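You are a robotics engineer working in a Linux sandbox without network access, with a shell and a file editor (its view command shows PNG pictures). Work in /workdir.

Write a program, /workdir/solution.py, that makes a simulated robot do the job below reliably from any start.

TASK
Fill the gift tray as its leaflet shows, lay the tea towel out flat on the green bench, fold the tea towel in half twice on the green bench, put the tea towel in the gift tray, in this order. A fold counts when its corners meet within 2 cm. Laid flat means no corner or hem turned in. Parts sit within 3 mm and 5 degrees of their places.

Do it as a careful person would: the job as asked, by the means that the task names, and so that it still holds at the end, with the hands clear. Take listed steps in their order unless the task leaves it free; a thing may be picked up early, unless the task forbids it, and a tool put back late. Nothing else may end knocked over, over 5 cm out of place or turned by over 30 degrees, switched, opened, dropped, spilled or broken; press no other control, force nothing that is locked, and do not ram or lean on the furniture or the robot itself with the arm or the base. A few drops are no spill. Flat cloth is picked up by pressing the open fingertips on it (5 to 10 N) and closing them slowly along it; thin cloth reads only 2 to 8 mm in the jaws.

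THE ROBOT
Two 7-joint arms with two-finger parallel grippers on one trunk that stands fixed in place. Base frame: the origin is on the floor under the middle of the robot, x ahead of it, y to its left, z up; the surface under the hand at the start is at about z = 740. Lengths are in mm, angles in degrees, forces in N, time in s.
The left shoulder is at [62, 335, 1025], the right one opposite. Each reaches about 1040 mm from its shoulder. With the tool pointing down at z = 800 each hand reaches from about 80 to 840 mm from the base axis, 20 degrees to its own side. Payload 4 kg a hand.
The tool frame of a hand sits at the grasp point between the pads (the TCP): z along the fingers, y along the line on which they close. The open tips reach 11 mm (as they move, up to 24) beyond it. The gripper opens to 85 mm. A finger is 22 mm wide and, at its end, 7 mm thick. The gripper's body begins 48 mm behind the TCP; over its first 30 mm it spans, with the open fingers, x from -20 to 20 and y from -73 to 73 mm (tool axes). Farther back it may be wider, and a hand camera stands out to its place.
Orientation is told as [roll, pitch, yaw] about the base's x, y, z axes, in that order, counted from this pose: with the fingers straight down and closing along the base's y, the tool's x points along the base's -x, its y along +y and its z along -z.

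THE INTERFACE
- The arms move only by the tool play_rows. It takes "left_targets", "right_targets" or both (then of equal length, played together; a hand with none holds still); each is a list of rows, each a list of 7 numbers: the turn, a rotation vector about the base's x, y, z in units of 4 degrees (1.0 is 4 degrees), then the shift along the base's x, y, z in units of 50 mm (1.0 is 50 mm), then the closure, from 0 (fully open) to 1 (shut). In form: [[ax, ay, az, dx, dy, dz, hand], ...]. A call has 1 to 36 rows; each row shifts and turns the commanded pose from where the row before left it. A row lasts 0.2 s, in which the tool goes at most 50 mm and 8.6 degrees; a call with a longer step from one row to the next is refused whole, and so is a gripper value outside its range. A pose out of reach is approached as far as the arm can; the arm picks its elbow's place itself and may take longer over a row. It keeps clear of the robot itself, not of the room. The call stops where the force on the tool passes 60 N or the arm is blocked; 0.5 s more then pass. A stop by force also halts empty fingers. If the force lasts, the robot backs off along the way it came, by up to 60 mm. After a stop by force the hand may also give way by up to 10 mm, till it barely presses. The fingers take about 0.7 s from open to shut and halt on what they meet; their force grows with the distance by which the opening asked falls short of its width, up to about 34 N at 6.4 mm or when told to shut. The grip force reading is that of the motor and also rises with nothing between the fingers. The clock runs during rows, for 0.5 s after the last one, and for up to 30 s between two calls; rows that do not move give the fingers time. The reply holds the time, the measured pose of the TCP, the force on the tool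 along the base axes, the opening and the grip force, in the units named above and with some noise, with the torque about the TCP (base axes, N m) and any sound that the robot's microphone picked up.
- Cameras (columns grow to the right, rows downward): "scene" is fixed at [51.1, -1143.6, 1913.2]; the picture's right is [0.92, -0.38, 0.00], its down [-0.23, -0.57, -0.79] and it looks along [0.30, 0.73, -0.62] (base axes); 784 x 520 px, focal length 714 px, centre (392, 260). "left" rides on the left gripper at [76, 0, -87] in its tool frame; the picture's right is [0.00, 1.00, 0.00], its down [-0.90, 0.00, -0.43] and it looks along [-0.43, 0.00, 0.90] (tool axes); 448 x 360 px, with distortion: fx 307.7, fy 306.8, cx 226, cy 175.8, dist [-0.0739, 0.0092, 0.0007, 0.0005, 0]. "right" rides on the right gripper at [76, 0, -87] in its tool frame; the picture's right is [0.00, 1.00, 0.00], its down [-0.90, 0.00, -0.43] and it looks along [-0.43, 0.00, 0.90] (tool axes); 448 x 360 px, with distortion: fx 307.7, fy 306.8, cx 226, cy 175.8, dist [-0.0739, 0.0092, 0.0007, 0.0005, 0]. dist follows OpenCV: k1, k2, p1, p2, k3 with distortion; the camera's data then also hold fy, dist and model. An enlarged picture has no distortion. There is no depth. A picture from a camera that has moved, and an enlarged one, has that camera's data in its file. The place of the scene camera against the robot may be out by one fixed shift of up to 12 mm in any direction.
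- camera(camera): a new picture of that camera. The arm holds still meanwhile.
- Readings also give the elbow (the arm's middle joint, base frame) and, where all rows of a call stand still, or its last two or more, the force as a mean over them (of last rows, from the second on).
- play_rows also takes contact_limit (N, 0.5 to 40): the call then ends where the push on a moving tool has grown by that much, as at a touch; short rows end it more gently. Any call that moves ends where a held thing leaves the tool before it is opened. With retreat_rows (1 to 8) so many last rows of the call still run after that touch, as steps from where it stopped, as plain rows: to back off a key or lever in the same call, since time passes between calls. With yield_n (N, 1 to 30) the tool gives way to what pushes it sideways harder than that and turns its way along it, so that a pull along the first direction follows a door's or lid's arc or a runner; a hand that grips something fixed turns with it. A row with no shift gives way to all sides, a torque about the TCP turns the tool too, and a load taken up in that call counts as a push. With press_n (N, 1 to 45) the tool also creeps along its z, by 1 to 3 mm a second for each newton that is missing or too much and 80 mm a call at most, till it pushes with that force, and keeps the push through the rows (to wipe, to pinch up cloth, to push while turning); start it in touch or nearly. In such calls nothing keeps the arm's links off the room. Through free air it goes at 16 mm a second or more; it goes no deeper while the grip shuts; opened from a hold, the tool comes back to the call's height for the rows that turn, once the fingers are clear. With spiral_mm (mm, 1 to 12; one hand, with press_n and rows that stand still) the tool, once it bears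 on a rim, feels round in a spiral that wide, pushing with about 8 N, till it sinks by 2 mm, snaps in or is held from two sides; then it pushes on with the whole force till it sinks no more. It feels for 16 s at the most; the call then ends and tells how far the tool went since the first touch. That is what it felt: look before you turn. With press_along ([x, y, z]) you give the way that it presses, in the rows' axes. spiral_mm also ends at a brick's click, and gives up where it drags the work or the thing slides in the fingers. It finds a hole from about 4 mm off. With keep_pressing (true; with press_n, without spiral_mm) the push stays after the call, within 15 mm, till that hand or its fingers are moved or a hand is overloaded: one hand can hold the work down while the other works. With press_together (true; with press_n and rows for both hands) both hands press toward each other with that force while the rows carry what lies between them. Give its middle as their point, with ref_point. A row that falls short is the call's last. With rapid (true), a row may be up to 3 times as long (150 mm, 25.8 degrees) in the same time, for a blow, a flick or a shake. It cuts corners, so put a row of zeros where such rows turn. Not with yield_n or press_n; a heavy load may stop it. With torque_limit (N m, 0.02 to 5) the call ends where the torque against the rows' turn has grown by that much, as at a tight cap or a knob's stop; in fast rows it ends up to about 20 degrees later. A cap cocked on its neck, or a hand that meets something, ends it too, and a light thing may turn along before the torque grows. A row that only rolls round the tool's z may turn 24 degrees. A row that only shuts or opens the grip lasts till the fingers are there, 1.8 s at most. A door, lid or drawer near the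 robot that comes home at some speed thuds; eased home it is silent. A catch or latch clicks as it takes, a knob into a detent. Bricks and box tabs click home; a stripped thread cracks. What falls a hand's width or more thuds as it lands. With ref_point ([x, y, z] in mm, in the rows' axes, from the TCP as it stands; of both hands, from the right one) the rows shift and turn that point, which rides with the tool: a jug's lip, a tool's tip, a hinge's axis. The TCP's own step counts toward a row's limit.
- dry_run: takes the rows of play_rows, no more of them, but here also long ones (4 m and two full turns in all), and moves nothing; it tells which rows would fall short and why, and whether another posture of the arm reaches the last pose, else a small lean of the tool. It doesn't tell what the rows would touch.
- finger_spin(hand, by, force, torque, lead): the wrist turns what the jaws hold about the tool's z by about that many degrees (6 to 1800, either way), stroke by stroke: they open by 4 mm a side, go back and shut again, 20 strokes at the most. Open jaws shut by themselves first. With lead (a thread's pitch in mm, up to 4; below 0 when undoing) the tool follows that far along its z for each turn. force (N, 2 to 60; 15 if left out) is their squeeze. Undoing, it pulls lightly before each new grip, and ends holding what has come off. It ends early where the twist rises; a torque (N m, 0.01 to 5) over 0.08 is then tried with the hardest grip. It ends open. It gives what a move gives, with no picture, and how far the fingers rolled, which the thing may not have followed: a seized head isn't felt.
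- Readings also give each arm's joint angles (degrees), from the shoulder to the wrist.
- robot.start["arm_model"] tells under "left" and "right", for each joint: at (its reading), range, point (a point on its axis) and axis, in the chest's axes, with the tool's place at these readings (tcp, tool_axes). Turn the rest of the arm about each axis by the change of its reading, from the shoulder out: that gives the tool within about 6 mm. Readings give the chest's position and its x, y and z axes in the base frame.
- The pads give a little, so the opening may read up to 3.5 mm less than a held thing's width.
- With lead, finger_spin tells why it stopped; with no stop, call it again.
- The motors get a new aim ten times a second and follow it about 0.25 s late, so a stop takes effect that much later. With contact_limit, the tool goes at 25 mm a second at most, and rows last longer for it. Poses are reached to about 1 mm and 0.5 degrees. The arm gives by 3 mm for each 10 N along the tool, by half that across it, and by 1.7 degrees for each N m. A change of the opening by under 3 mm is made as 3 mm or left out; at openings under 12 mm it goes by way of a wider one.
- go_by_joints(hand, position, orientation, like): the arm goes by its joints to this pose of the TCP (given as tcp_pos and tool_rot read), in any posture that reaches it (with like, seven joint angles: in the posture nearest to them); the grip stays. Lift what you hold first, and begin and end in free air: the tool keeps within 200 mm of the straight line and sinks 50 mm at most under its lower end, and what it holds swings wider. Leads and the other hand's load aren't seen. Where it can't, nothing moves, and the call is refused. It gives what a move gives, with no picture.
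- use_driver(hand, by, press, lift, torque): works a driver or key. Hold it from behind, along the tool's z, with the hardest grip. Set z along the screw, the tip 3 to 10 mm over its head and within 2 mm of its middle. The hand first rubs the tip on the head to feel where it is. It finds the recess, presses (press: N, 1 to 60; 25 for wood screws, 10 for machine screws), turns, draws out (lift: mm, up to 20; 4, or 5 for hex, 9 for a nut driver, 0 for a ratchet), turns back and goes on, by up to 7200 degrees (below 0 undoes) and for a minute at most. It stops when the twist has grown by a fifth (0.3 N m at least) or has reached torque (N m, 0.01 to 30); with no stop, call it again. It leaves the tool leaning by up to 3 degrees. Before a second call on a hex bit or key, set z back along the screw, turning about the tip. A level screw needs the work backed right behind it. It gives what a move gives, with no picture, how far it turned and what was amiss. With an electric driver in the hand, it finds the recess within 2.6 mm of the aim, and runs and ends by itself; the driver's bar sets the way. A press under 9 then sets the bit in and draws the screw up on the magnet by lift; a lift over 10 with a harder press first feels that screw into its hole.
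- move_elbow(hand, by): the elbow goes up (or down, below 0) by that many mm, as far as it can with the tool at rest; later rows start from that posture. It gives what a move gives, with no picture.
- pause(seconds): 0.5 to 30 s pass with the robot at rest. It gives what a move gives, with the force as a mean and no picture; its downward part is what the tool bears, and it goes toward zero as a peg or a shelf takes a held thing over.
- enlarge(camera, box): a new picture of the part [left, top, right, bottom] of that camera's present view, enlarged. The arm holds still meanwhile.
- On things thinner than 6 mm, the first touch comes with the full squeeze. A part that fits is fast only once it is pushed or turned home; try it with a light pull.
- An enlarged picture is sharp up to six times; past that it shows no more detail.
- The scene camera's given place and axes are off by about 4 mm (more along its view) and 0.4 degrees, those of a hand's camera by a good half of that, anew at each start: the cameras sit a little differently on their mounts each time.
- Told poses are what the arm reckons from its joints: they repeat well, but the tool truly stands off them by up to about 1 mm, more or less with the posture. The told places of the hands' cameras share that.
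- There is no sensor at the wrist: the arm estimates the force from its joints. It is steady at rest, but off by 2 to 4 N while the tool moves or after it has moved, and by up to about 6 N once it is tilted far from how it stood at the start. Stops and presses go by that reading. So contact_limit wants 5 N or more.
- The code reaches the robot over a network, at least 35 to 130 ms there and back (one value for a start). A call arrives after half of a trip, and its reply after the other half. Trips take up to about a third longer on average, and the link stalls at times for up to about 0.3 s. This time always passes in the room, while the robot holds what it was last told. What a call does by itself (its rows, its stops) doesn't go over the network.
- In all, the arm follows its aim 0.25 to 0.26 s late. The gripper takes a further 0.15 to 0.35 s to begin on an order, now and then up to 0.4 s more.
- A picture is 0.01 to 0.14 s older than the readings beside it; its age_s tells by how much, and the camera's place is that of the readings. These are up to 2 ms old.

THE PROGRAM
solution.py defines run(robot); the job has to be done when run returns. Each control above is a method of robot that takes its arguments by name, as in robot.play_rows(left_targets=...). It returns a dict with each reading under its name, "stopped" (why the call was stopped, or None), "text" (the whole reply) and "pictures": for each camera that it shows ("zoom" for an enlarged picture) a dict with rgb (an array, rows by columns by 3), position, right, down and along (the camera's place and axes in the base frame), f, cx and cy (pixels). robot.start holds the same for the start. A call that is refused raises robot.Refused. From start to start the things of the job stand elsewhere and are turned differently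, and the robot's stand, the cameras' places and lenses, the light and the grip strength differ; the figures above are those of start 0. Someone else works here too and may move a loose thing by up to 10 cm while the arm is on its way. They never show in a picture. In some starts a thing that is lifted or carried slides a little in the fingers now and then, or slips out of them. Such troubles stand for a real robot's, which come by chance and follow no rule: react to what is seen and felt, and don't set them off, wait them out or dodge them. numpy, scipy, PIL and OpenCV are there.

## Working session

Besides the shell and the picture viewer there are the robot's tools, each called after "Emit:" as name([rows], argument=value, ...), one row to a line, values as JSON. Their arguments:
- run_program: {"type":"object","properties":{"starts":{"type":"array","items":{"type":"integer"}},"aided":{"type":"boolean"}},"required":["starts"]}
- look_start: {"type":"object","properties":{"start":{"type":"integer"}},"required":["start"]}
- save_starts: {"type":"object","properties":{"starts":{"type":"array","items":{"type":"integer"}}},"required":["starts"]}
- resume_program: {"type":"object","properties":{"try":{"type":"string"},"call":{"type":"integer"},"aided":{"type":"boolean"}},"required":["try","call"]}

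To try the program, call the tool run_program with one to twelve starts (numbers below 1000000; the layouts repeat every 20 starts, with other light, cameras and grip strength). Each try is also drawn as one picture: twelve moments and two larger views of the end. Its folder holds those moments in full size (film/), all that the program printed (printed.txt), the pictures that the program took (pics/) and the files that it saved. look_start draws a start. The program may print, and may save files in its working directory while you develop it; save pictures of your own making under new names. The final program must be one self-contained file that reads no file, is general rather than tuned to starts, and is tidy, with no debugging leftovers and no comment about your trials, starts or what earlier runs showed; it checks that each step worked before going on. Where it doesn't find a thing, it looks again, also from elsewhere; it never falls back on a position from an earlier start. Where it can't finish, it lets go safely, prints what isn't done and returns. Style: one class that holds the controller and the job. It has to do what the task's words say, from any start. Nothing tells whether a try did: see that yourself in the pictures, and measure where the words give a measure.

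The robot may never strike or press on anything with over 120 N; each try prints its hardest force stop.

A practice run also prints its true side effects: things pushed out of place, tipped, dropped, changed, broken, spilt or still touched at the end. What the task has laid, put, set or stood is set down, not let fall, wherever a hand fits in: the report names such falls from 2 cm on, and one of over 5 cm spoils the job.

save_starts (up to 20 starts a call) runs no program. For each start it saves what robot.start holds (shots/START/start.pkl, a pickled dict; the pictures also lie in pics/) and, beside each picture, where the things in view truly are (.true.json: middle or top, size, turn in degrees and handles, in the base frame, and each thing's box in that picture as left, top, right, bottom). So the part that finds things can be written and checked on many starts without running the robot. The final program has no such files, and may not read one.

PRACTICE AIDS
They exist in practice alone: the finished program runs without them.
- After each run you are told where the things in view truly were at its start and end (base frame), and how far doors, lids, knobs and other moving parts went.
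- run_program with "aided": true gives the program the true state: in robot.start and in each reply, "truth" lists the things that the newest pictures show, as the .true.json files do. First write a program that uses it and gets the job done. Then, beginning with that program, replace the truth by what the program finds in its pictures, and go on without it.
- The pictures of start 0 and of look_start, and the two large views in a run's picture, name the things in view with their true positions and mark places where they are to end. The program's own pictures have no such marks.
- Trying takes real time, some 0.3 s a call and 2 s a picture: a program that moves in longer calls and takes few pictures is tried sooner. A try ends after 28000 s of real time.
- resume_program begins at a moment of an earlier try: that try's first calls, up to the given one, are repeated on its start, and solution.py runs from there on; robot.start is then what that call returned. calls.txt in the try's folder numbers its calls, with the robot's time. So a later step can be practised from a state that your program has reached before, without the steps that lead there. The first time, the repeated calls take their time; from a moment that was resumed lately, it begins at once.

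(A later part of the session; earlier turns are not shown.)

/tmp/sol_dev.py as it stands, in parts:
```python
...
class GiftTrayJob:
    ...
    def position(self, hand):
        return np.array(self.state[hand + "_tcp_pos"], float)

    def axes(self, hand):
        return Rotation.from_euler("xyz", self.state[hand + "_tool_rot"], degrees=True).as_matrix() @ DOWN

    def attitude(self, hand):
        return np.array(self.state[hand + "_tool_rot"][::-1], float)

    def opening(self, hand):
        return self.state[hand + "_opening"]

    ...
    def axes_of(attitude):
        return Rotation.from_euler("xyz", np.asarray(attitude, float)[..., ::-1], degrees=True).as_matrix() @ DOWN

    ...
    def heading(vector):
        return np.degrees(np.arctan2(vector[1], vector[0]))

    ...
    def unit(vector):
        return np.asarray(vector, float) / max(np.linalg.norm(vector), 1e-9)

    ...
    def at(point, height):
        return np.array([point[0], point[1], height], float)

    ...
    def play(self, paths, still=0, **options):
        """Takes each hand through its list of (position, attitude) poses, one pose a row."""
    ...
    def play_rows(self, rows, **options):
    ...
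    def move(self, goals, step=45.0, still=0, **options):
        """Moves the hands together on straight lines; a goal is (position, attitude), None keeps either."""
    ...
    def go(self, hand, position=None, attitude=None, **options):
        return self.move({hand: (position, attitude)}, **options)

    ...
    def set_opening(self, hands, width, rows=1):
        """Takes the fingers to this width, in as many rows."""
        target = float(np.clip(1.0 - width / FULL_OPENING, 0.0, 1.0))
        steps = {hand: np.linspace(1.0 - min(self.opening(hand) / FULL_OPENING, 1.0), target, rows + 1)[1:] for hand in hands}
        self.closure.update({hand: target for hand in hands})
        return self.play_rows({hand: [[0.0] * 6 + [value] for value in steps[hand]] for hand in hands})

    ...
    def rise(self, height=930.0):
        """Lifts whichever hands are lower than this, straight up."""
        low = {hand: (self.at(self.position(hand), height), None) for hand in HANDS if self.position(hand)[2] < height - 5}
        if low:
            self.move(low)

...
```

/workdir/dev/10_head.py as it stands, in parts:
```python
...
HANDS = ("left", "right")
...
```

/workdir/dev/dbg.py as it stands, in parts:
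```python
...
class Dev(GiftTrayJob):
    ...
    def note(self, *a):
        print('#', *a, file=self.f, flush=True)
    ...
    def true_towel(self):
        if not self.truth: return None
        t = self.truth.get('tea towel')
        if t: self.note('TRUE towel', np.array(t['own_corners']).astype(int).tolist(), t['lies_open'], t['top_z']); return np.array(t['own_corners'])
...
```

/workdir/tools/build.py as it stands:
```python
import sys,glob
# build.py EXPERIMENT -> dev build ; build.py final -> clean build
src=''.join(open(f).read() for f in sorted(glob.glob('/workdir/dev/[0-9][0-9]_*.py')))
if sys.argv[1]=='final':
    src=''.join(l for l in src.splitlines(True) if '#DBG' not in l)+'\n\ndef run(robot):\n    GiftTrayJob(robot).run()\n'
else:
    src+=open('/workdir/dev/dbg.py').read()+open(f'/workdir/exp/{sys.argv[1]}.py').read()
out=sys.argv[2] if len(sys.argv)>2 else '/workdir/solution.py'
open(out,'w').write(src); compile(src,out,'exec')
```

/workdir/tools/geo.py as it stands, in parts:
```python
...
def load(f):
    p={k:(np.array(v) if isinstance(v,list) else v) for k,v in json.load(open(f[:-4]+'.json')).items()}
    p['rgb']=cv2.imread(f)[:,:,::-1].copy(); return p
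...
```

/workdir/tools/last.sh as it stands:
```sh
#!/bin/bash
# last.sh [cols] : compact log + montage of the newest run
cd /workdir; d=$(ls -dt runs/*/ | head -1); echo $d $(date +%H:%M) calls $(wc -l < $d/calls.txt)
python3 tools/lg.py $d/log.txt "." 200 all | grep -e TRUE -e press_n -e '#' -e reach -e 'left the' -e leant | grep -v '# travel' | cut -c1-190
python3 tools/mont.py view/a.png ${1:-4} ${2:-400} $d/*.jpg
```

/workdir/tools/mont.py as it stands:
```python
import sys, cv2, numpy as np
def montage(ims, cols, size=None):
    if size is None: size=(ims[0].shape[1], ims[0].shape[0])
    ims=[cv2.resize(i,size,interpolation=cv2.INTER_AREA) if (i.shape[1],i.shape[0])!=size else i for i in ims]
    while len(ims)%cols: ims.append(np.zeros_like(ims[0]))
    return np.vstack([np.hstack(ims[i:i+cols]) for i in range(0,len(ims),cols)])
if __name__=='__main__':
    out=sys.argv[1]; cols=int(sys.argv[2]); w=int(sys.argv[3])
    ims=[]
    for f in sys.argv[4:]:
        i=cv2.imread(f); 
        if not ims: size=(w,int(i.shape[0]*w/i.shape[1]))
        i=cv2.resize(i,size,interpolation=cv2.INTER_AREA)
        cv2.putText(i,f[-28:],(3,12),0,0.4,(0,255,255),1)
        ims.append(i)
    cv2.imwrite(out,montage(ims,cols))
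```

```bash
cd /workdir && tools/last.sh 6 280 | sed 's/{press_n.*} //' | cut -c1-100
```

```text
runs/025_start7/ 18:59 calls 359
[6 t407] R p[412.7 -310.2 764.2] a[179 0 -6] F[-1.5 -0.8 4] o46.0 g0.7
001 [8 t409] R p[412.9 -313.0 765] a[178 0 -5] F[-1.5 -3.6 7.3] o34.8 g2.9
002 [10 t411] R p[413.5 -311.2 765.3] a[179 0 -6] F[-3.1 -0.9 10.2] o22.3 g0.8
003 [12 t413] R p[413.5 -311.1 765.8] a[179 0 -6] F[-0.9 -1.0 9.7] o9.6 g3.1
004 [14 t415] R p[413.2 -310.6 766] a[179 0 -6] F[-1.7 -1.0 8.2] o2.4 g25.3
005 # moved [  5 -19   4 -19  -1  18   1   6.] 2.4
006 # rel [ 10.1   1.3 -24.6  24.1 -26.7 -55.6] 2.4
[28 t428] R p[425.4 71.1 763.9] a[178 0 0] F[-1.2 -1.5 7.2] o46.8 g0.8
007 [30 t430] R p[426.7 70.9 765.5] a[178 0 0] F[-1.5 -2.4 9.4] o33.1 g1.8
008 [32 t431] R p[426.5 70.4 766.5] a[179 0 0] F[0.0 -3.5 7.6] o22.3 g2.2
009 [34 t433] R p[426.8 70.7 767] a[178 0 0] F[-1.3 -2.8 6.4] o12.4 g2.1
010 [36 t437] R p[426.9 70.8 766.9] a[178 0 0] F[-0.6 -0.4 7.4] o2.4 g24.6
011 # moved [-5 18 -8 -4 11 13  7 13.] 2.4
012 # rel [ 23.1  55.8 -60.1  10.1  -0.2 -12.1] 2.4
# real time 163
```

View /workdir/view/a.png

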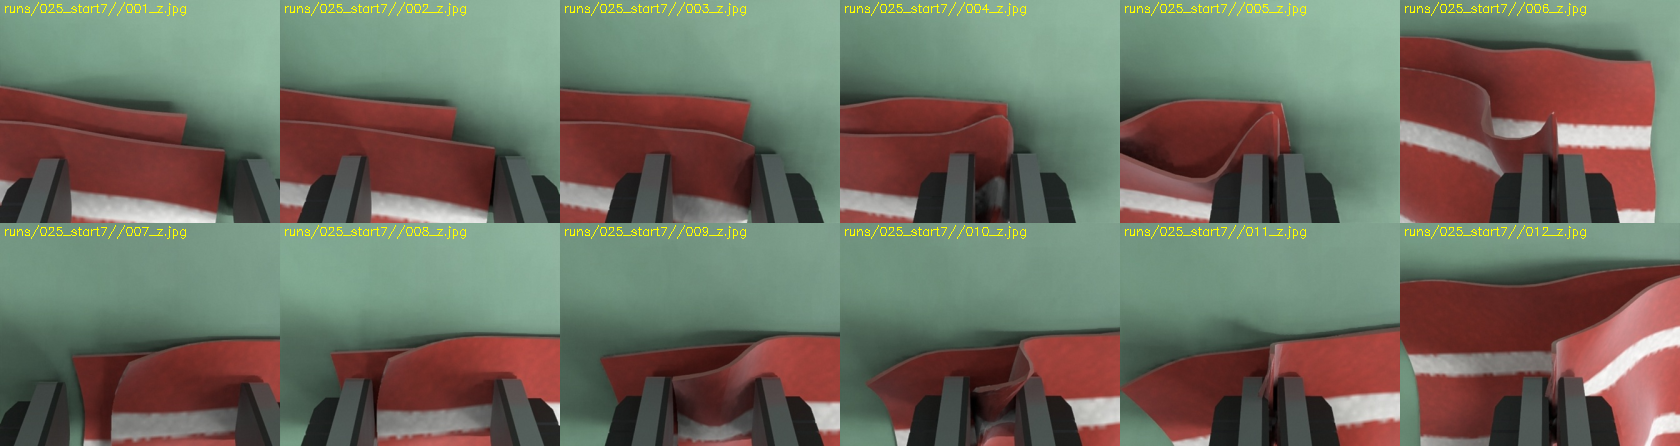

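```bash
cd /workdir && cat >> dev/dbg.py <<'EOF'
def _unpinch(self, hands, w=85, force=8):
    for h in hands: self.closure[h] = 1 - w / 85
    self.play_rows({h: [[0.0] * 6 + [v] for v in np.r_[np.linspace(1, 1 - w / 85, 8), 1 - w / 85]] for h in hands}, press_n=force)
    self.by(hands, (0, 0, 60))
Dev.unpinch = _unpinch
EOF
cat > exp/d9.py <<'EOF'
def experiment(j):
    j.resume()
    for w,ins,F in ((84,20,8),(72,20,8),(64,20,8),(56,20,8),(72,35,8),(72,12,6),(84,12,6)):
        A,B,C,D=j.corners()[:,:2]
        f=j.unit(A+D-B-C); e=j.unit(A+B-C-D); y=j.heading(e)
        j.mpinch({'left':((A+B)/2-ins*e,y),'right':((C+D)/2+ins*e,y-180)},w=w,force=F,n=12)
        c=j.corners(); a,b,c_,d=c[:,:2]; l,r=j.position('left')[:2],j.position('right')[:2]
        j.note('RES',w,ins,'len',np.array([(a-l)@f,(l-b)@f,(d-r)@f,(r-c_)@f]),'asym',np.array([(a+b-2*l)@f,(d+c_-2*r)@f]),'shear',np.array([(a-b)@e,(d-c_)@e]),np.array([(A-B)@e,(D-C)@e]),j.truth['tea towel']['top_z'],'flat',np.array([(A-B)@f,(D-C)@f]))
        j.snap('p',('left','right'))
        j.unpinch(HANDS,min(w+4,85))
EOF
python3 tools/build.py d9
```

```text
(no output)
```

Emit:
resume_program(try="015_start7", call=294, aided=true)

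```text
start 7: the program ran to its end; ended at 499 s after 84 calls; force stops 0; side effects: none; picture: runs/026_start7/film.png
truly, at the start (base frame, mm): gift tray middle [419.0, 304.0, 755.0], turned -96.0 degrees; candle tin middle [538.0, 96.0, 761.0], turned -69.0 degrees; match jar middle [608.0, 135.0, 769.0], turned -74.0 degrees; beeswax votive middle [452.0, 69.0, 765.0], turned 117.0 degrees; tin lid middle [286.0, 15.0, 746.0], turned -87.0 degrees; jar cork middle [370.0, 39.0, 751.0], turned 32.0 degrees; tea towel middle [380.0, -123.0, 761.0], its own corners [[476.0, -21.0, 751.0], [485.0, -76.0, 746.0], [312.0, -248.0, 741.0], [407.0, -42.0, 762.0]], 21% lying open; green bench top [588.0, -244.0, 740.0], turned -90.0 degrees; gift tray top [422.0, 342.0, 744.0], turned -96.0 degrees; gift tray leaflet middle [761.0, 136.0, 873.0], turned -94.0 degrees
truly, at the end (base frame, mm): gift tray middle [419.0, 304.0, 755.0], turned -96.0 degrees; candle tin middle [491.0, 201.0, 769.0], turned -69.0 degrees; match jar middle [406.0, 209.0, 777.0], turned -74.0 degrees; beeswax votive middle [325.0, 217.0, 773.0], turned 117.0 degrees; tin lid middle [491.0, 201.0, 787.0], turned -87.0 degrees; jar cork middle [406.0, 209.0, 808.0], turned 32.0 degrees; tea towel middle [444.0, -100.0, 743.0], its own corners [[310.0, 114.0, 741.0], [585.0, 97.0, 746.0], [574.0, -311.0, 742.0], [308.0, -310.0, 741.0]], 91% lying open; gift tray top [423.0, 342.0, 744.0], turned -96.0 degrees; yellow t-shirt middle [472.0, -568.0, 775.0], its own corners (two of the hem, then the upper outer ends) [[392.0, -564.0, 743.0], [468.0, -546.0, 742.0], [490.0, -667.0, 741.0], [412.0, -496.0, 743.0]], the middle of its top edge [565.0, -621.0, 742.0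], 17% lying open; gift tray leaflet middle [761.0, 136.0, 873.0], turned -94.0 degrees
```

```bash
cd /workdir && tools/last.sh 7 230 | grep -e RES -e pinch -e real
```

```text
# pinch [2.9, 3.6]
# RES 84 20 len [108.9 103.3 104.8 106.2] asym [ 5.7 -1.3] shear [10.5  2.5] [9.3 3.3] 777.0 flat [283.2 289 ]
# pinch [3.1, 3.6]
# RES 72 20 len [108.1 105.1 107.5 106.5] asym [3  0.9] shear [10.5  2.5] [11  1.] 776.0 flat [281.3 279 ]
# pinch [2.9, 3.6]
# RES 64 20 len [105.5 103.8 105.7 105.3] asym [1.6 0.4] shear [10 -0.] [12.3 -3.8] 778.0 flat [257.4 262.9]
# pinch [2.9, 3.1]
# RES 56 20 len [110  109.2  99.3 107.6] asym [ 0.8 -8.3] shear [ 4.8 -4 ] [10.1 -1 ] 767.0 flat [273.3 275 ]
# pinch [2.4, 3.1]
# RES 72 35 len [104.8 103.7 103.4 102.6] asym [1.1 0.7] shear [11.3 -0.6] [14.2 -6 ] 776.0 flat [259.6 265.8]
# pinch [2.9, 3.6]
# RES 72 12 len [105.4 104.9 106.4 104.6] asym [0.6 1.8] shear [10.7  1.7] [10.8 -2.2] 777.0 flat [271.3 271.9]
# pinch [4.3, 7.2]
# RES 84 12 len [102.5 104.9 105.8 104.2] asym [-2.3  1.6] shear [12.3  1.2] [11.3 -1.6] 776.0 flat [280.3 272.9]
# real time 421
```

```bash
cd /workdir && cat >> dev/dbg.py <<'EOF'
def _lay(self, hands, u, hang, low, ratio=1.25, drag=20.0):
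    z0 = self.position(hands[0])[2]; n = int(hang / 10)
    path = {h: [(self.position(h) + self.at(u * ratio * (z0 - low) * s, (low - z0) * s), self.attitude(h)) for s in np.arange(1, n + 1) / n] for h in hands}
    for h in hands: path[h] += [(path[h][-1][0] + self.at(u * drag * s, 0), self.attitude(h)) for s in (0.5, 1)]
    self.play(path, still=1)
Dev.lay = _lay
def _spread(self, c):
    return np.array([np.linalg.norm(c[a] - c[b]) for a, b in ((0, 1), (3, 2), (0, 3), (1, 2), (0, 2), (1, 3))])
Dev.spread = _spread
EOF
cat > exp/e1.py <<'EOF'
def experiment(j):
    j.resume()
    A,B,C,D=j.corners()[:,:2]
    f=j.unit(A+D-B-C); e=j.unit(A+B-C-D); y=j.heading(e)
    j.mpinch({'left':((A+B)/2-20*e,y),'right':((C+D)/2+20*e,y-180)},w=76,force=8,n=12)
    j.by(HANDS,j.at(-60*f,118),step=15,still=2)
    j.true_towel(); j.corners(); j.true_towel()
    j.lay(HANDS,f,110,771)
    j.set_opening(HANDS,30)
    j.by(HANDS,j.at(35*f,30),step=12); j.rise(900)
    j.move({'left':((430,250,1000),(90,0,0)),'right':((380,-110,1100),(-90,12,0))},still=2)
    c=j.snap('fold1',('right',)); A,B,C,D=c[:,:2]
    j.note('FOLD1',j.n,A-B,D-C)
    j.go('right',(450,-400,1050),(-90,0,0))
    g=j.unit(A+B-C-D); s=np.array([g[1],-g[0]]); s*=np.sign(s@f)
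    L=['left']
    j.mpinch({'left':((A+B+C+D)/4+66*s,j.heading(g)+90)},w=76,force=10,n=12)
    c2=j.snap('pinched',('left',)); j.note('moved',(c2-c)[:,1])
    j.by(L,(0,0,6),still=3); j.note('pinch',j.opening('left'))
    j.by(L,j.at(-130*g,200),step=20,still=2)
    j.snap('up',('scene',),(330,200,600,380))
    j.lay(L,g,190,775)
    j.snap('down',('left',))
    j.set_opening(L,30)
    j.by(L,j.at(35*g,30),step=12); j.rise(900)
    j.go('left',(400,0,980),(90,0,0),still=2)
    c=j.snap('fold2',('left',)); j.note('FOLD2',j.n,j.spread(c))
EOF
python3 tools/build.py e1
```

```text
(no output)
```

Emit:
resume_program(try="015_start7", call=294, aided=true)

```text
start 7: the program ran to its end; ended at 434 s after 33 calls; force stops 0; side effects: none; picture: runs/027_start7/film.png
truly, at the start (base frame, mm): gift tray middle [419.0, 304.0, 755.0], turned -96.0 degrees; candle tin middle [538.0, 96.0, 761.0], turned -69.0 degrees; match jar middle [608.0, 135.0, 769.0], turned -74.0 degrees; beeswax votive middle [452.0, 69.0, 765.0], turned 117.0 degrees; tin lid middle [286.0, 15.0, 746.0], turned -87.0 degrees; jar cork middle [370.0, 39.0, 751.0], turned 32.0 degrees; tea towel middle [380.0, -123.0, 761.0], its own corners [[476.0, -21.0, 751.0], [485.0, -76.0, 746.0], [312.0, -248.0, 741.0], [407.0, -42.0, 762.0]], 21% lying open; green bench top [588.0, -244.0, 740.0], turned -90.0 degrees; gift tray top [422.0, 342.0, 744.0], turned -96.0 degrees; gift tray leaflet middle [761.0, 136.0, 873.0], turned -94.0 degrees
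truly, at the end (base frame, mm): gift tray middle [419.0, 304.0, 755.0], turned -96.0 degrees; candle tin middle [491.0, 201.0, 769.0], turned -69.0 degrees; match jar middle [406.0, 209.0, 777.0], turned -74.0 degrees; beeswax votive middle [325.0, 217.0, 773.0], turned 117.0 degrees; tin lid middle [491.0, 201.0, 787.0], turned -87.0 degrees; jar cork middle [406.0, 209.0, 808.0], turned 32.0 degrees; tea towel middle [387.0, -47.0, 748.0], its own corners [[409.0, -141.0, 743.0], [457.0, -105.0, 763.0], [446.0, -157.0, 744.0], [428.0, -160.0, 741.0]], 27% lying open; gift tray top [423.0, 342.0, 744.0], turned -96.0 degrees; yellow t-shirt middle [472.0, -568.0, 775.0], its own corners (two of the hem, then the upper outer ends) [[392.0, -564.0, 743.0], [468.0, -546.0, 742.0], [490.0, -667.0, 741.0], [412.0, -496.0, 743.0]], the middle of its top edge [565.0, -621.0, 742.0], 17% lying open; gift tray leaflet middle [761.0, 136.0, 873.0], turned -94.0 degrees
```

```bash
cd /workdir && tools/last.sh 5 320 | grep -v press_n
```

```text
runs/027_start7/ 19:16 calls 327
# pinch [13.9, 3.1]
# TRUE towel [[451, 106, 741], [516, 103, 743], [556, -321, 758], [506, -322, 752]] 0.26 874.0
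# TRUE towel [[451, 106, 741], [516, 103, 743], [557, -321, 758], [505, -322, 752]] 0.26 874.0
001 # TRUE towel [[410, 112, 741], [466, 105, 745], [460, -321, 741], [450, -300, 741]] 0.49 762.0
# FOLD1 15 [-56   7.] [-10  21.]
# pinch [7.9]
002 # TRUE towel [[408, 76, 741], [464, 70, 745], [459, -289, 741], [450, -268, 741]] 0.4 798.0
# moved [-36 -35  32  32.]
# pinch 7.6
003 # TRUE towel [[435, -237, 770], [475, -203, 781], [470, -259, 772], [451, -265, 765]] 0.09 973.0
004 # TRUE towel [[409, -141, 743], [457, -105, 763], [446, -157, 744], [428, -160, 741]] 0.24 788.0
005 # TRUE towel [[409, -141, 743], [457, -105, 763], [446, -157, 744], [428, -160, 741]] 0.27 773.0
# FOLD2 33 [63.2 18.5 26.9 56.4 40.3 66 ]
# real time 264
```

View /workdir/view/a.png

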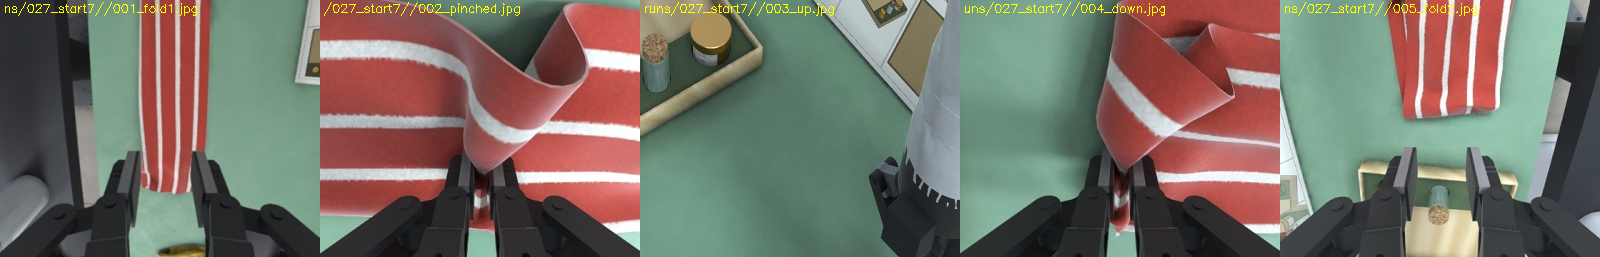

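```bash
cd /workdir && cat >> dev/dbg.py <<'EOF'
def _lean_to(self, hands, u, lean, by=(0, 0, 0), **k):
    goals = {}
    for h in hands:
        tip = self.position(h) + 24 * self.axes(h)[:, 2] + by
        a = self.leaned(self.attitude(h)[0], -u, lean)
        goals[h] = (tip - 24 * self.axes_of(a)[:, 2], a)
    return self.move(goals, **k)
Dev.lean_to = _lean_to
def _let_go(self, hands, u):
    rows = {h: [[0, 0, 0, *(self.at(u * a, b) / 50), 1 - w / 85] for a, b, w in ((0, 1, 14), (0, 1, 14), (0, 1, 14), (0, 1, 14), (6, 3, 20), (8, 4, 20), (10, 6, 20), (12, 10, 20), (12, 20, 20))] for h in hands}
    for h in hands: self.closure[h] = 1 - 20 / 85
    self.play_rows(rows)
Dev.let_go = _let_go
EOF
cat > exp/e2.py <<'EOF'
def experiment(j):
    j.resume()
    for w in (68,74,62):
        A,B,C,D=j.corners()[:,:2]
        f=j.unit(B+C-A-D); e=j.unit(A+B-C-D); y=j.heading(e)
        j.mpinch({'left':((A+B)/2-20*e,y),'right':((C+D)/2+20*e,y-180)},w=w,force=8,n=12)
        if max(j.opening(h) for h in HANDS)<5: break
        j.unpinch(HANDS)
    j.corners(); j.true_towel()
    j.by(HANDS,j.at(0*f,135),step=15)
    j.lean_to(HANDS,f,30,j.at(-140*f,0),step=20,still=2)
    j.corners(); j.true_towel()
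    j.lay(HANDS,f,130,771,1.4)
    j.corners(); j.true_towel()
    j.let_go(HANDS,f); j.rise(900)
    j.move({'left':((430,250,1000),(90,0,0)),'right':((420,-110,1100),(-90,12,0))},still=2)
    c=j.snap('fold1',('right',)); A,B,C,D=c[:,:2]
    j.note('FOLD1',j.n,A-B,D-C)
    j.go('right',(450,-450,1050),(-90,0,0))
    L=['left']
    for w in (70,78,84):
        c=j.corners('left') if w!=70 else c; A,B,C,D=c[:,:2]
        g=j.unit(A+B-C-D); s=np.array([g[1],-g[0]]); s*=np.sign(s@f)
        j.mpinch({'left':((A+B+C+D)/4+66*s,j.heading(g)+90)},w=w,force=10,n=12)
        c2=j.snap('pinched',('left',)); j.note('moved',(c2-c)[:,1])
        j.by(L,(0,0,4),still=3); j.note('pinch',j.opening('left'))
        if 3<j.opening('left')<9: break
        j.by(L,(0,0,-4)); j.unpinch(L)
    j.by(L,j.at(0*g,215),step=20)
    j.lean_to(L,g,30,j.at(-170*g,0),step=20,still=2)
    j.snap('up',('left',))
    j.lay(L,g,210,775,1.3)
    j.snap('down',('left',))
    j.let_go(L,g); j.rise(900)
    j.go('left',(420,-60,980),(90,0,0),still=2)
    c=j.snap('fold2',('left',)); j.note('FOLD2',j.n,j.spread(c))
EOF
python3 tools/build.py e2
```

```text
(no output)
```

Emit:
resume_program(try="015_start7", call=294, aided=true)

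```text
start 7: the program ran to its end; ended at 443 s after 35 calls; force stops 0; side effects: none; picture: runs/028_start7/film.png
truly, at the start (base frame, mm): gift tray middle [419.0, 304.0, 755.0], turned -96.0 degrees; candle tin middle [538.0, 96.0, 761.0], turned -69.0 degrees; match jar middle [608.0, 135.0, 769.0], turned -74.0 degrees; beeswax votive middle [452.0, 69.0, 765.0], turned 117.0 degrees; tin lid middle [286.0, 15.0, 746.0], turned -87.0 degrees; jar cork middle [370.0, 39.0, 751.0], turned 32.0 degrees; tea towel middle [380.0, -123.0, 761.0], its own corners [[476.0, -21.0, 751.0], [485.0, -76.0, 746.0], [312.0, -248.0, 741.0], [407.0, -42.0, 762.0]], 21% lying open; green bench top [588.0, -244.0, 740.0], turned -90.0 degrees; gift tray top [422.0, 342.0, 744.0], turned -96.0 degrees; gift tray leaflet middle [761.0, 136.0, 873.0], turned -94.0 degrees
truly, at the end (base frame, mm): gift tray middle [419.0, 304.0, 755.0], turned -96.0 degrees; candle tin middle [491.0, 201.0, 769.0], turned -69.0 degrees; match jar middle [406.0, 209.0, 777.0], turned -74.0 degrees; beeswax votive middle [325.0, 217.0, 773.0], turned 117.0 degrees; tin lid middle [491.0, 201.0, 787.0], turned -87.0 degrees; jar cork middle [406.0, 209.0, 808.0], turned 32.0 degrees; tea towel middle [459.0, -78.0, 746.0], its own corners [[379.0, -161.0, 742.0], [449.0, -178.0, 741.0], [416.0, -200.0, 741.0], [406.0, -192.0, 741.0]], 27% lying open; gift tray top [423.0, 342.0, 744.0], turned -96.0 degrees; yellow t-shirt middle [472.0, -568.0, 775.0], its own corners (two of the hem, then the upper outer ends) [[392.0, -564.0, 743.0], [468.0, -546.0, 742.0], [490.0, -667.0, 741.0], [412.0, -496.0, 743.0]], the middle of its top edge [565.0, -621.0, 742.0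], 17% lying open; gift tray leaflet middle [761.0, 136.0, 873.0], turned -94.0 degrees
```

```bash
cd /workdir && tools/last.sh 5 320 | grep -v press_n
```

```text
runs/028_start7/ 19:23 calls 329
# pinch [3.1, 3.6]
# TRUE towel [[331, 114, 741], [554, 106, 747], [552, -320, 741], [343, -323, 741]] 0.77 766.0
# TRUE towel [[291, 107, 750], [309, 109, 762], [312, -317, 766], [310, -309, 766]] 0.14 889.0
# TRUE towel [[375, 103, 749], [391, 100, 748], [394, -323, 741], [389, -328, 741]] 0.47 768.0
001 # TRUE towel [[374, 103, 749], [391, 100, 748], [391, -322, 741], [386, -326, 741]] 0.49 768.0
# FOLD1 17 [-17   3.] [-5 -4.]
# pinch [7.2]
002 # TRUE towel [[398, 76, 744], [415, 70, 741], [396, -299, 741], [391, -301, 741]] 0.42 784.0
# moved [-27 -30  23  25.]
# pinch 5.5
003 # TRUE towel [[398, -250, 766], [439, -275, 755], [422, -280, 750], [416, -280, 764]] 0.07 981.0
004 # TRUE towel [[379, -160, 741], [449, -178, 741], [416, -199, 742], [406, -192, 741]] 0.26 782.0
005 # TRUE towel [[379, -161, 742], [449, -178, 741], [416, -200, 741], [406, -192, 741]] 0.27 774.0
# FOLD2 35 [72  12.8 41.1 39.7 53.8 45.2]
# real time 289
```

View /workdir/view/a.png

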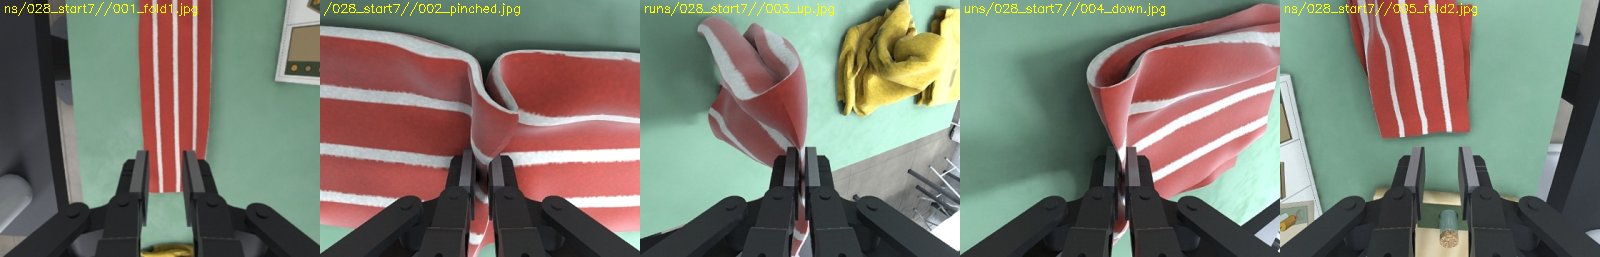

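```bash
cd /workdir && python3 - <<'EOF'
import json,numpy as np
for s in range(20):
    T={}
    for cam in ('scene','left','right'):
        for o in json.load(open(f'shots/{s}/pics/000_{cam}.true.json'))['things']: T[o['name']+('_top' if 'top' in o else '')]=o
    t=T['gift tray_top']; b=T['green bench_top']; l=T['gift tray leaflet']
    print(s,'comp',t['top'][:2],t['yaw'],'| front',b['top'][0]-350,'wall',b['top'][1]+730,b['yaw'],'| leaflet',l['centre'][:2],l['yaw'],'| d',int(np.hypot(t['top'][0]-62,t['top'][1]+335)))
EOF
```

```text
0 comp [437.0, 411.0] -92.0 | front 238.0 wall 536.0 -90.0 | leaflet [773.0, 224.0] -82.0 | d 834
1 comp [512.0, 318.0] 93.0 | front 288.0 wall 536.0 -90.0 | leaflet [785.0, 253.0] -91.0 | d 793
2 comp [419.0, 368.0] -91.0 | front 188.0 wall 486.0 -90.0 | leaflet [732.0, 211.0] -90.0 | d 788
3 comp [483.0, 454.0] -84.0 | front 288.0 wall 586.0 -90.0 | leaflet [804.0, 318.0] -93.0 | d 894
4 comp [454.0, 371.0] -87.0 | front 238.0 wall 486.0 -90.0 | leaflet [821.0, 108.0] -91.0 | d 807
5 comp [494.0, 377.0] -90.0 | front 238.0 wall 486.0 -90.0 | leaflet [778.0, 116.0] -89.0 | d 832
6 comp [480.0, 358.0] -85.0 | front 238.0 wall 486.0 -90.0 | leaflet [791.0, 151.0] -101.0 | d 809
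7 comp [422.0, 342.0] -96.0 | front 238.0 wall 486.0 -90.0 | leaflet [761.0, 136.0] -94.0 | d 766
8 comp [438.0, 357.0] -93.0 | front 238.0 wall 486.0 -90.0 | leaflet [805.0, 118.0] -82.0 | d 787
9 comp [414.0, 384.0] -94.0 | front 188.0 wall 536.0 -90.0 | leaflet [701.0, 295.0] -91.0 | d 800
10 comp [436.0, 415.0] -84.0 | front 238.0 wall 536.0 -90.0 | leaflet [777.0, 240.0] -86.0 | d 838Traceback (most recent call last):
  File "<stdin>", line 6, in <module>
KeyError: 'gift tray leaflet'
```

```bash
cd /workdir && python3 - <<'EOF'
import json,numpy as np
for s in range(11,20):
    T={}
    for cam in ('scene','left','right'):
        for o in json.load(open(f'shots/{s}/pics/000_{cam}.true.json'))['things']: T[o['name']+('_top' if 'top' in o else '')]=o
    t=T['gift tray_top']; b=T['green bench_top']; l=T.get('gift tray leaflet',{'centre':[0,0],'yaw':0})
    print(s,t['top'][:2],t['yaw'],'|',b['top'][0]-350,b['top'][1]+730,'|',l['centre'][:2],l['yaw'],'|',int(np.hypot(t['top'][0]-62,t['top'][1]+335)))
import pickle
m=pickle.load(open('shots/7/start.pkl','rb'))['arm_model']['right']; P=np.array(m['point']); print(np.linalg.norm(P[3]-P[1]),np.linalg.norm(P[5]-P[3]),np.linalg.norm(np.array(m['tcp'])-P[5]))
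EOF
```

```text
11 [527.0, 349.0] -92.0 | 288.0 486.0 | [0, 0] 0 | 827
12 [366.0, 421.0] -92.0 | 188.0 536.0 | [759.0, 214.0] -85.0 | 814
13 [493.0, 283.0] 93.0 | 288.0 486.0 | [851.0, 159.0] -82.0 | 753
14 [482.0, 336.0] -88.0 | 238.0 486.0 | [775.0, 168.0] -81.0 | 791
15 [441.0, 276.0] 101.0 | 238.0 486.0 | [777.0, 209.0] -76.0 | 719
16 [448.0, 406.0] -90.0 | 288.0 536.0 | [828.0, 144.0] -78.0 | 835
17 [482.0, 461.0] -92.0 | 288.0 586.0 | [824.0, 302.0] -90.0 | 900
18 [394.0, 406.0] -92.0 | 238.0 536.0 | [790.0, 248.0] -79.0 | 811
19 [483.0, 286.0] 98.0 | 238.0 486.0 | [785.0, 79.0] -101.0 | 750
420.78243784644815 314.5239736490686 309.5001453957655
```

```bash
cd /workdir && cat > exp/e3.py <<'EOF'
def experiment(j):
    j.resume()
    for k in range(3):
        c=j.corners(); A,B,C,D=c[:,:2]
        f=j.unit(B+C-A-D); e=j.unit(A+B-C-D); y=j.heading(-f)
        if k==0: j.move({'left':((560,-60,900),(180,0,0)),'right':((330,-140,900),(180,0,0))})
        j.mpinch({'left':((B+C)/2-20*f,y),'right':((A+D)/2+20*f,y)},w=85,force=8,n=12)
        c2=j.corners(); j.true_towel(); j.note('moved',(c2-c)[:,1])
        if max(j.opening(h) for h in HANDS)<5: break
        j.unpinch(HANDS)
    j.by(HANDS,j.at(0*f,200),step=15)
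    j.lean_to(HANDS,e,25,j.at(-140*e,0),step=20,still=2)
    j.corners(); j.true_towel()
    j.lay(HANDS,e,200,771,1.25)
    j.let_go(HANDS,e); j.rise(900)
    j.move({'left':((450,150,1000),(270,0,0)),'right':((450,-150,1000),(90,0,0))},still=2)
    c=j.snap('fold1',('right',)); A,B,C,D=c[:,:2]
    j.note('FOLD1',j.n,A-D,B-C)
    for k in range(3):
        if k: c=j.corners(); A,B,C,D=c[:,:2]
        f=j.unit(B+C-A-D); e=np.array([-f[1],f[0]]); m=(A+B+C+D)/4; y=j.heading(e)
        j.mpinch({'left':(m+190*e,y+180),'right':(m+22*e,y)},w=85,force=10,n=12)
        c2=j.snap('pinched',HANDS); j.note('moved',(c2-c)[:,0])
        j.by(HANDS,(0,0,4),still=3); j.note('pinch',[j.opening(h) for h in HANDS])
        if max(j.opening(h) for h in HANDS)<9: break
        j.by(HANDS,(0,0,-4)); j.unpinch(HANDS)
    j.by(HANDS,j.at(0*f,130),step=15)
    j.lean_to(HANDS,f,25,j.at(-130*f,0),step=20,still=2)
    j.snap('up',('right',))
    j.lay(HANDS,f,130,774,1.4)
    j.let_go(HANDS,f); j.rise(900)
    j.move({'left':((450,250,1000),None),'right':((450,-40,980),(90,0,0))},still=2)
    c=j.snap('fold2',('right',)); j.note('FOLD2',j.n,j.spread(c))
EOF
python3 tools/build.py e3
```

```text
(no output)
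```

Emit:
resume_program(try="015_start7", call=294, aided=true)

```text
start 7: the program ran to its end; ended at 440 s after 34 calls; force stops 0; side effects: none; picture: runs/029_start7/film.png
truly, at the start (base frame, mm): gift tray middle [419.0, 304.0, 755.0], turned -96.0 degrees; candle tin middle [538.0, 96.0, 761.0], turned -69.0 degrees; match jar middle [608.0, 135.0, 769.0], turned -74.0 degrees; beeswax votive middle [452.0, 69.0, 765.0], turned 117.0 degrees; tin lid middle [286.0, 15.0, 746.0], turned -87.0 degrees; jar cork middle [370.0, 39.0, 751.0], turned 32.0 degrees; tea towel middle [380.0, -123.0, 761.0], its own corners [[476.0, -21.0, 751.0], [485.0, -76.0, 746.0], [312.0, -248.0, 741.0], [407.0, -42.0, 762.0]], 21% lying open; green bench top [588.0, -244.0, 740.0], turned -90.0 degrees; gift tray top [422.0, 342.0, 744.0], turned -96.0 degrees; gift tray leaflet middle [761.0, 136.0, 873.0], turned -94.0 degrees
truly, at the end (base frame, mm): gift tray middle [419.0, 304.0, 755.0], turned -96.0 degrees; candle tin middle [491.0, 201.0, 769.0], turned -69.0 degrees; match jar middle [406.0, 209.0, 777.0], turned -74.0 degrees; beeswax votive middle [325.0, 217.0, 773.0], turned 117.0 degrees; tin lid middle [491.0, 201.0, 787.0], turned -87.0 degrees; jar cork middle [406.0, 209.0, 808.0], turned 32.0 degrees; tea towel middle [458.0, -58.0, 745.0], its own corners [[346.0, -128.0, 743.0], [381.0, -148.0, 741.0], [399.0, -157.0, 741.0], [379.0, -154.0, 742.0]], 29% lying open; green bench top [588.0, -244.0, 740.0], turned -90.0 degrees; gift tray top [423.0, 342.0, 744.0], turned -96.0 degrees; gift tray leaflet middle [761.0, 136.0, 873.0], turned -94.0 degrees
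```

```bash
cd /workdir && tools/last.sh 5 320 | grep -v press_n
```

```text
runs/029_start7/ 19:32 calls 328
# pinch [2.9, 2.9]
# TRUE towel [[298, 80, 741], [588, 64, 747], [586, -282, 741], [295, -276, 741]] 0.82 777.0
# moved [-36 -42  37  39.]
# TRUE towel [[291, -232, 758], [576, -228, 760], [585, -250, 760], [299, -231, 763]] 0.11 972.0
001 # TRUE towel [[283, -164, 741], [577, -170, 741], [585, -174, 749], [292, -169, 741]] 0.52 754.0
# FOLD1 17 [-9  5.] [-8  4.]
# pinch [4.8, 6.8]
002 003 # TRUE towel [[302, -153, 742], [549, -166, 741], [549, -171, 747], [331, -167, 741]] 0.4 779.0
# moved [ 19 -28 -36  39.]
# pinch [4.3, 5.5]
004 # TRUE towel [[285, -143, 741], [307, -162, 760], [316, -169, 763], [288, -158, 772]] 0.11 904.0
005 # TRUE towel [[346, -128, 743], [381, -148, 741], [399, -157, 741], [379, -154, 742]] 0.29 763.0
# FOLD2 34 [40.4 20.2 42  20.1 60.4  6.4]
# real time 316
```

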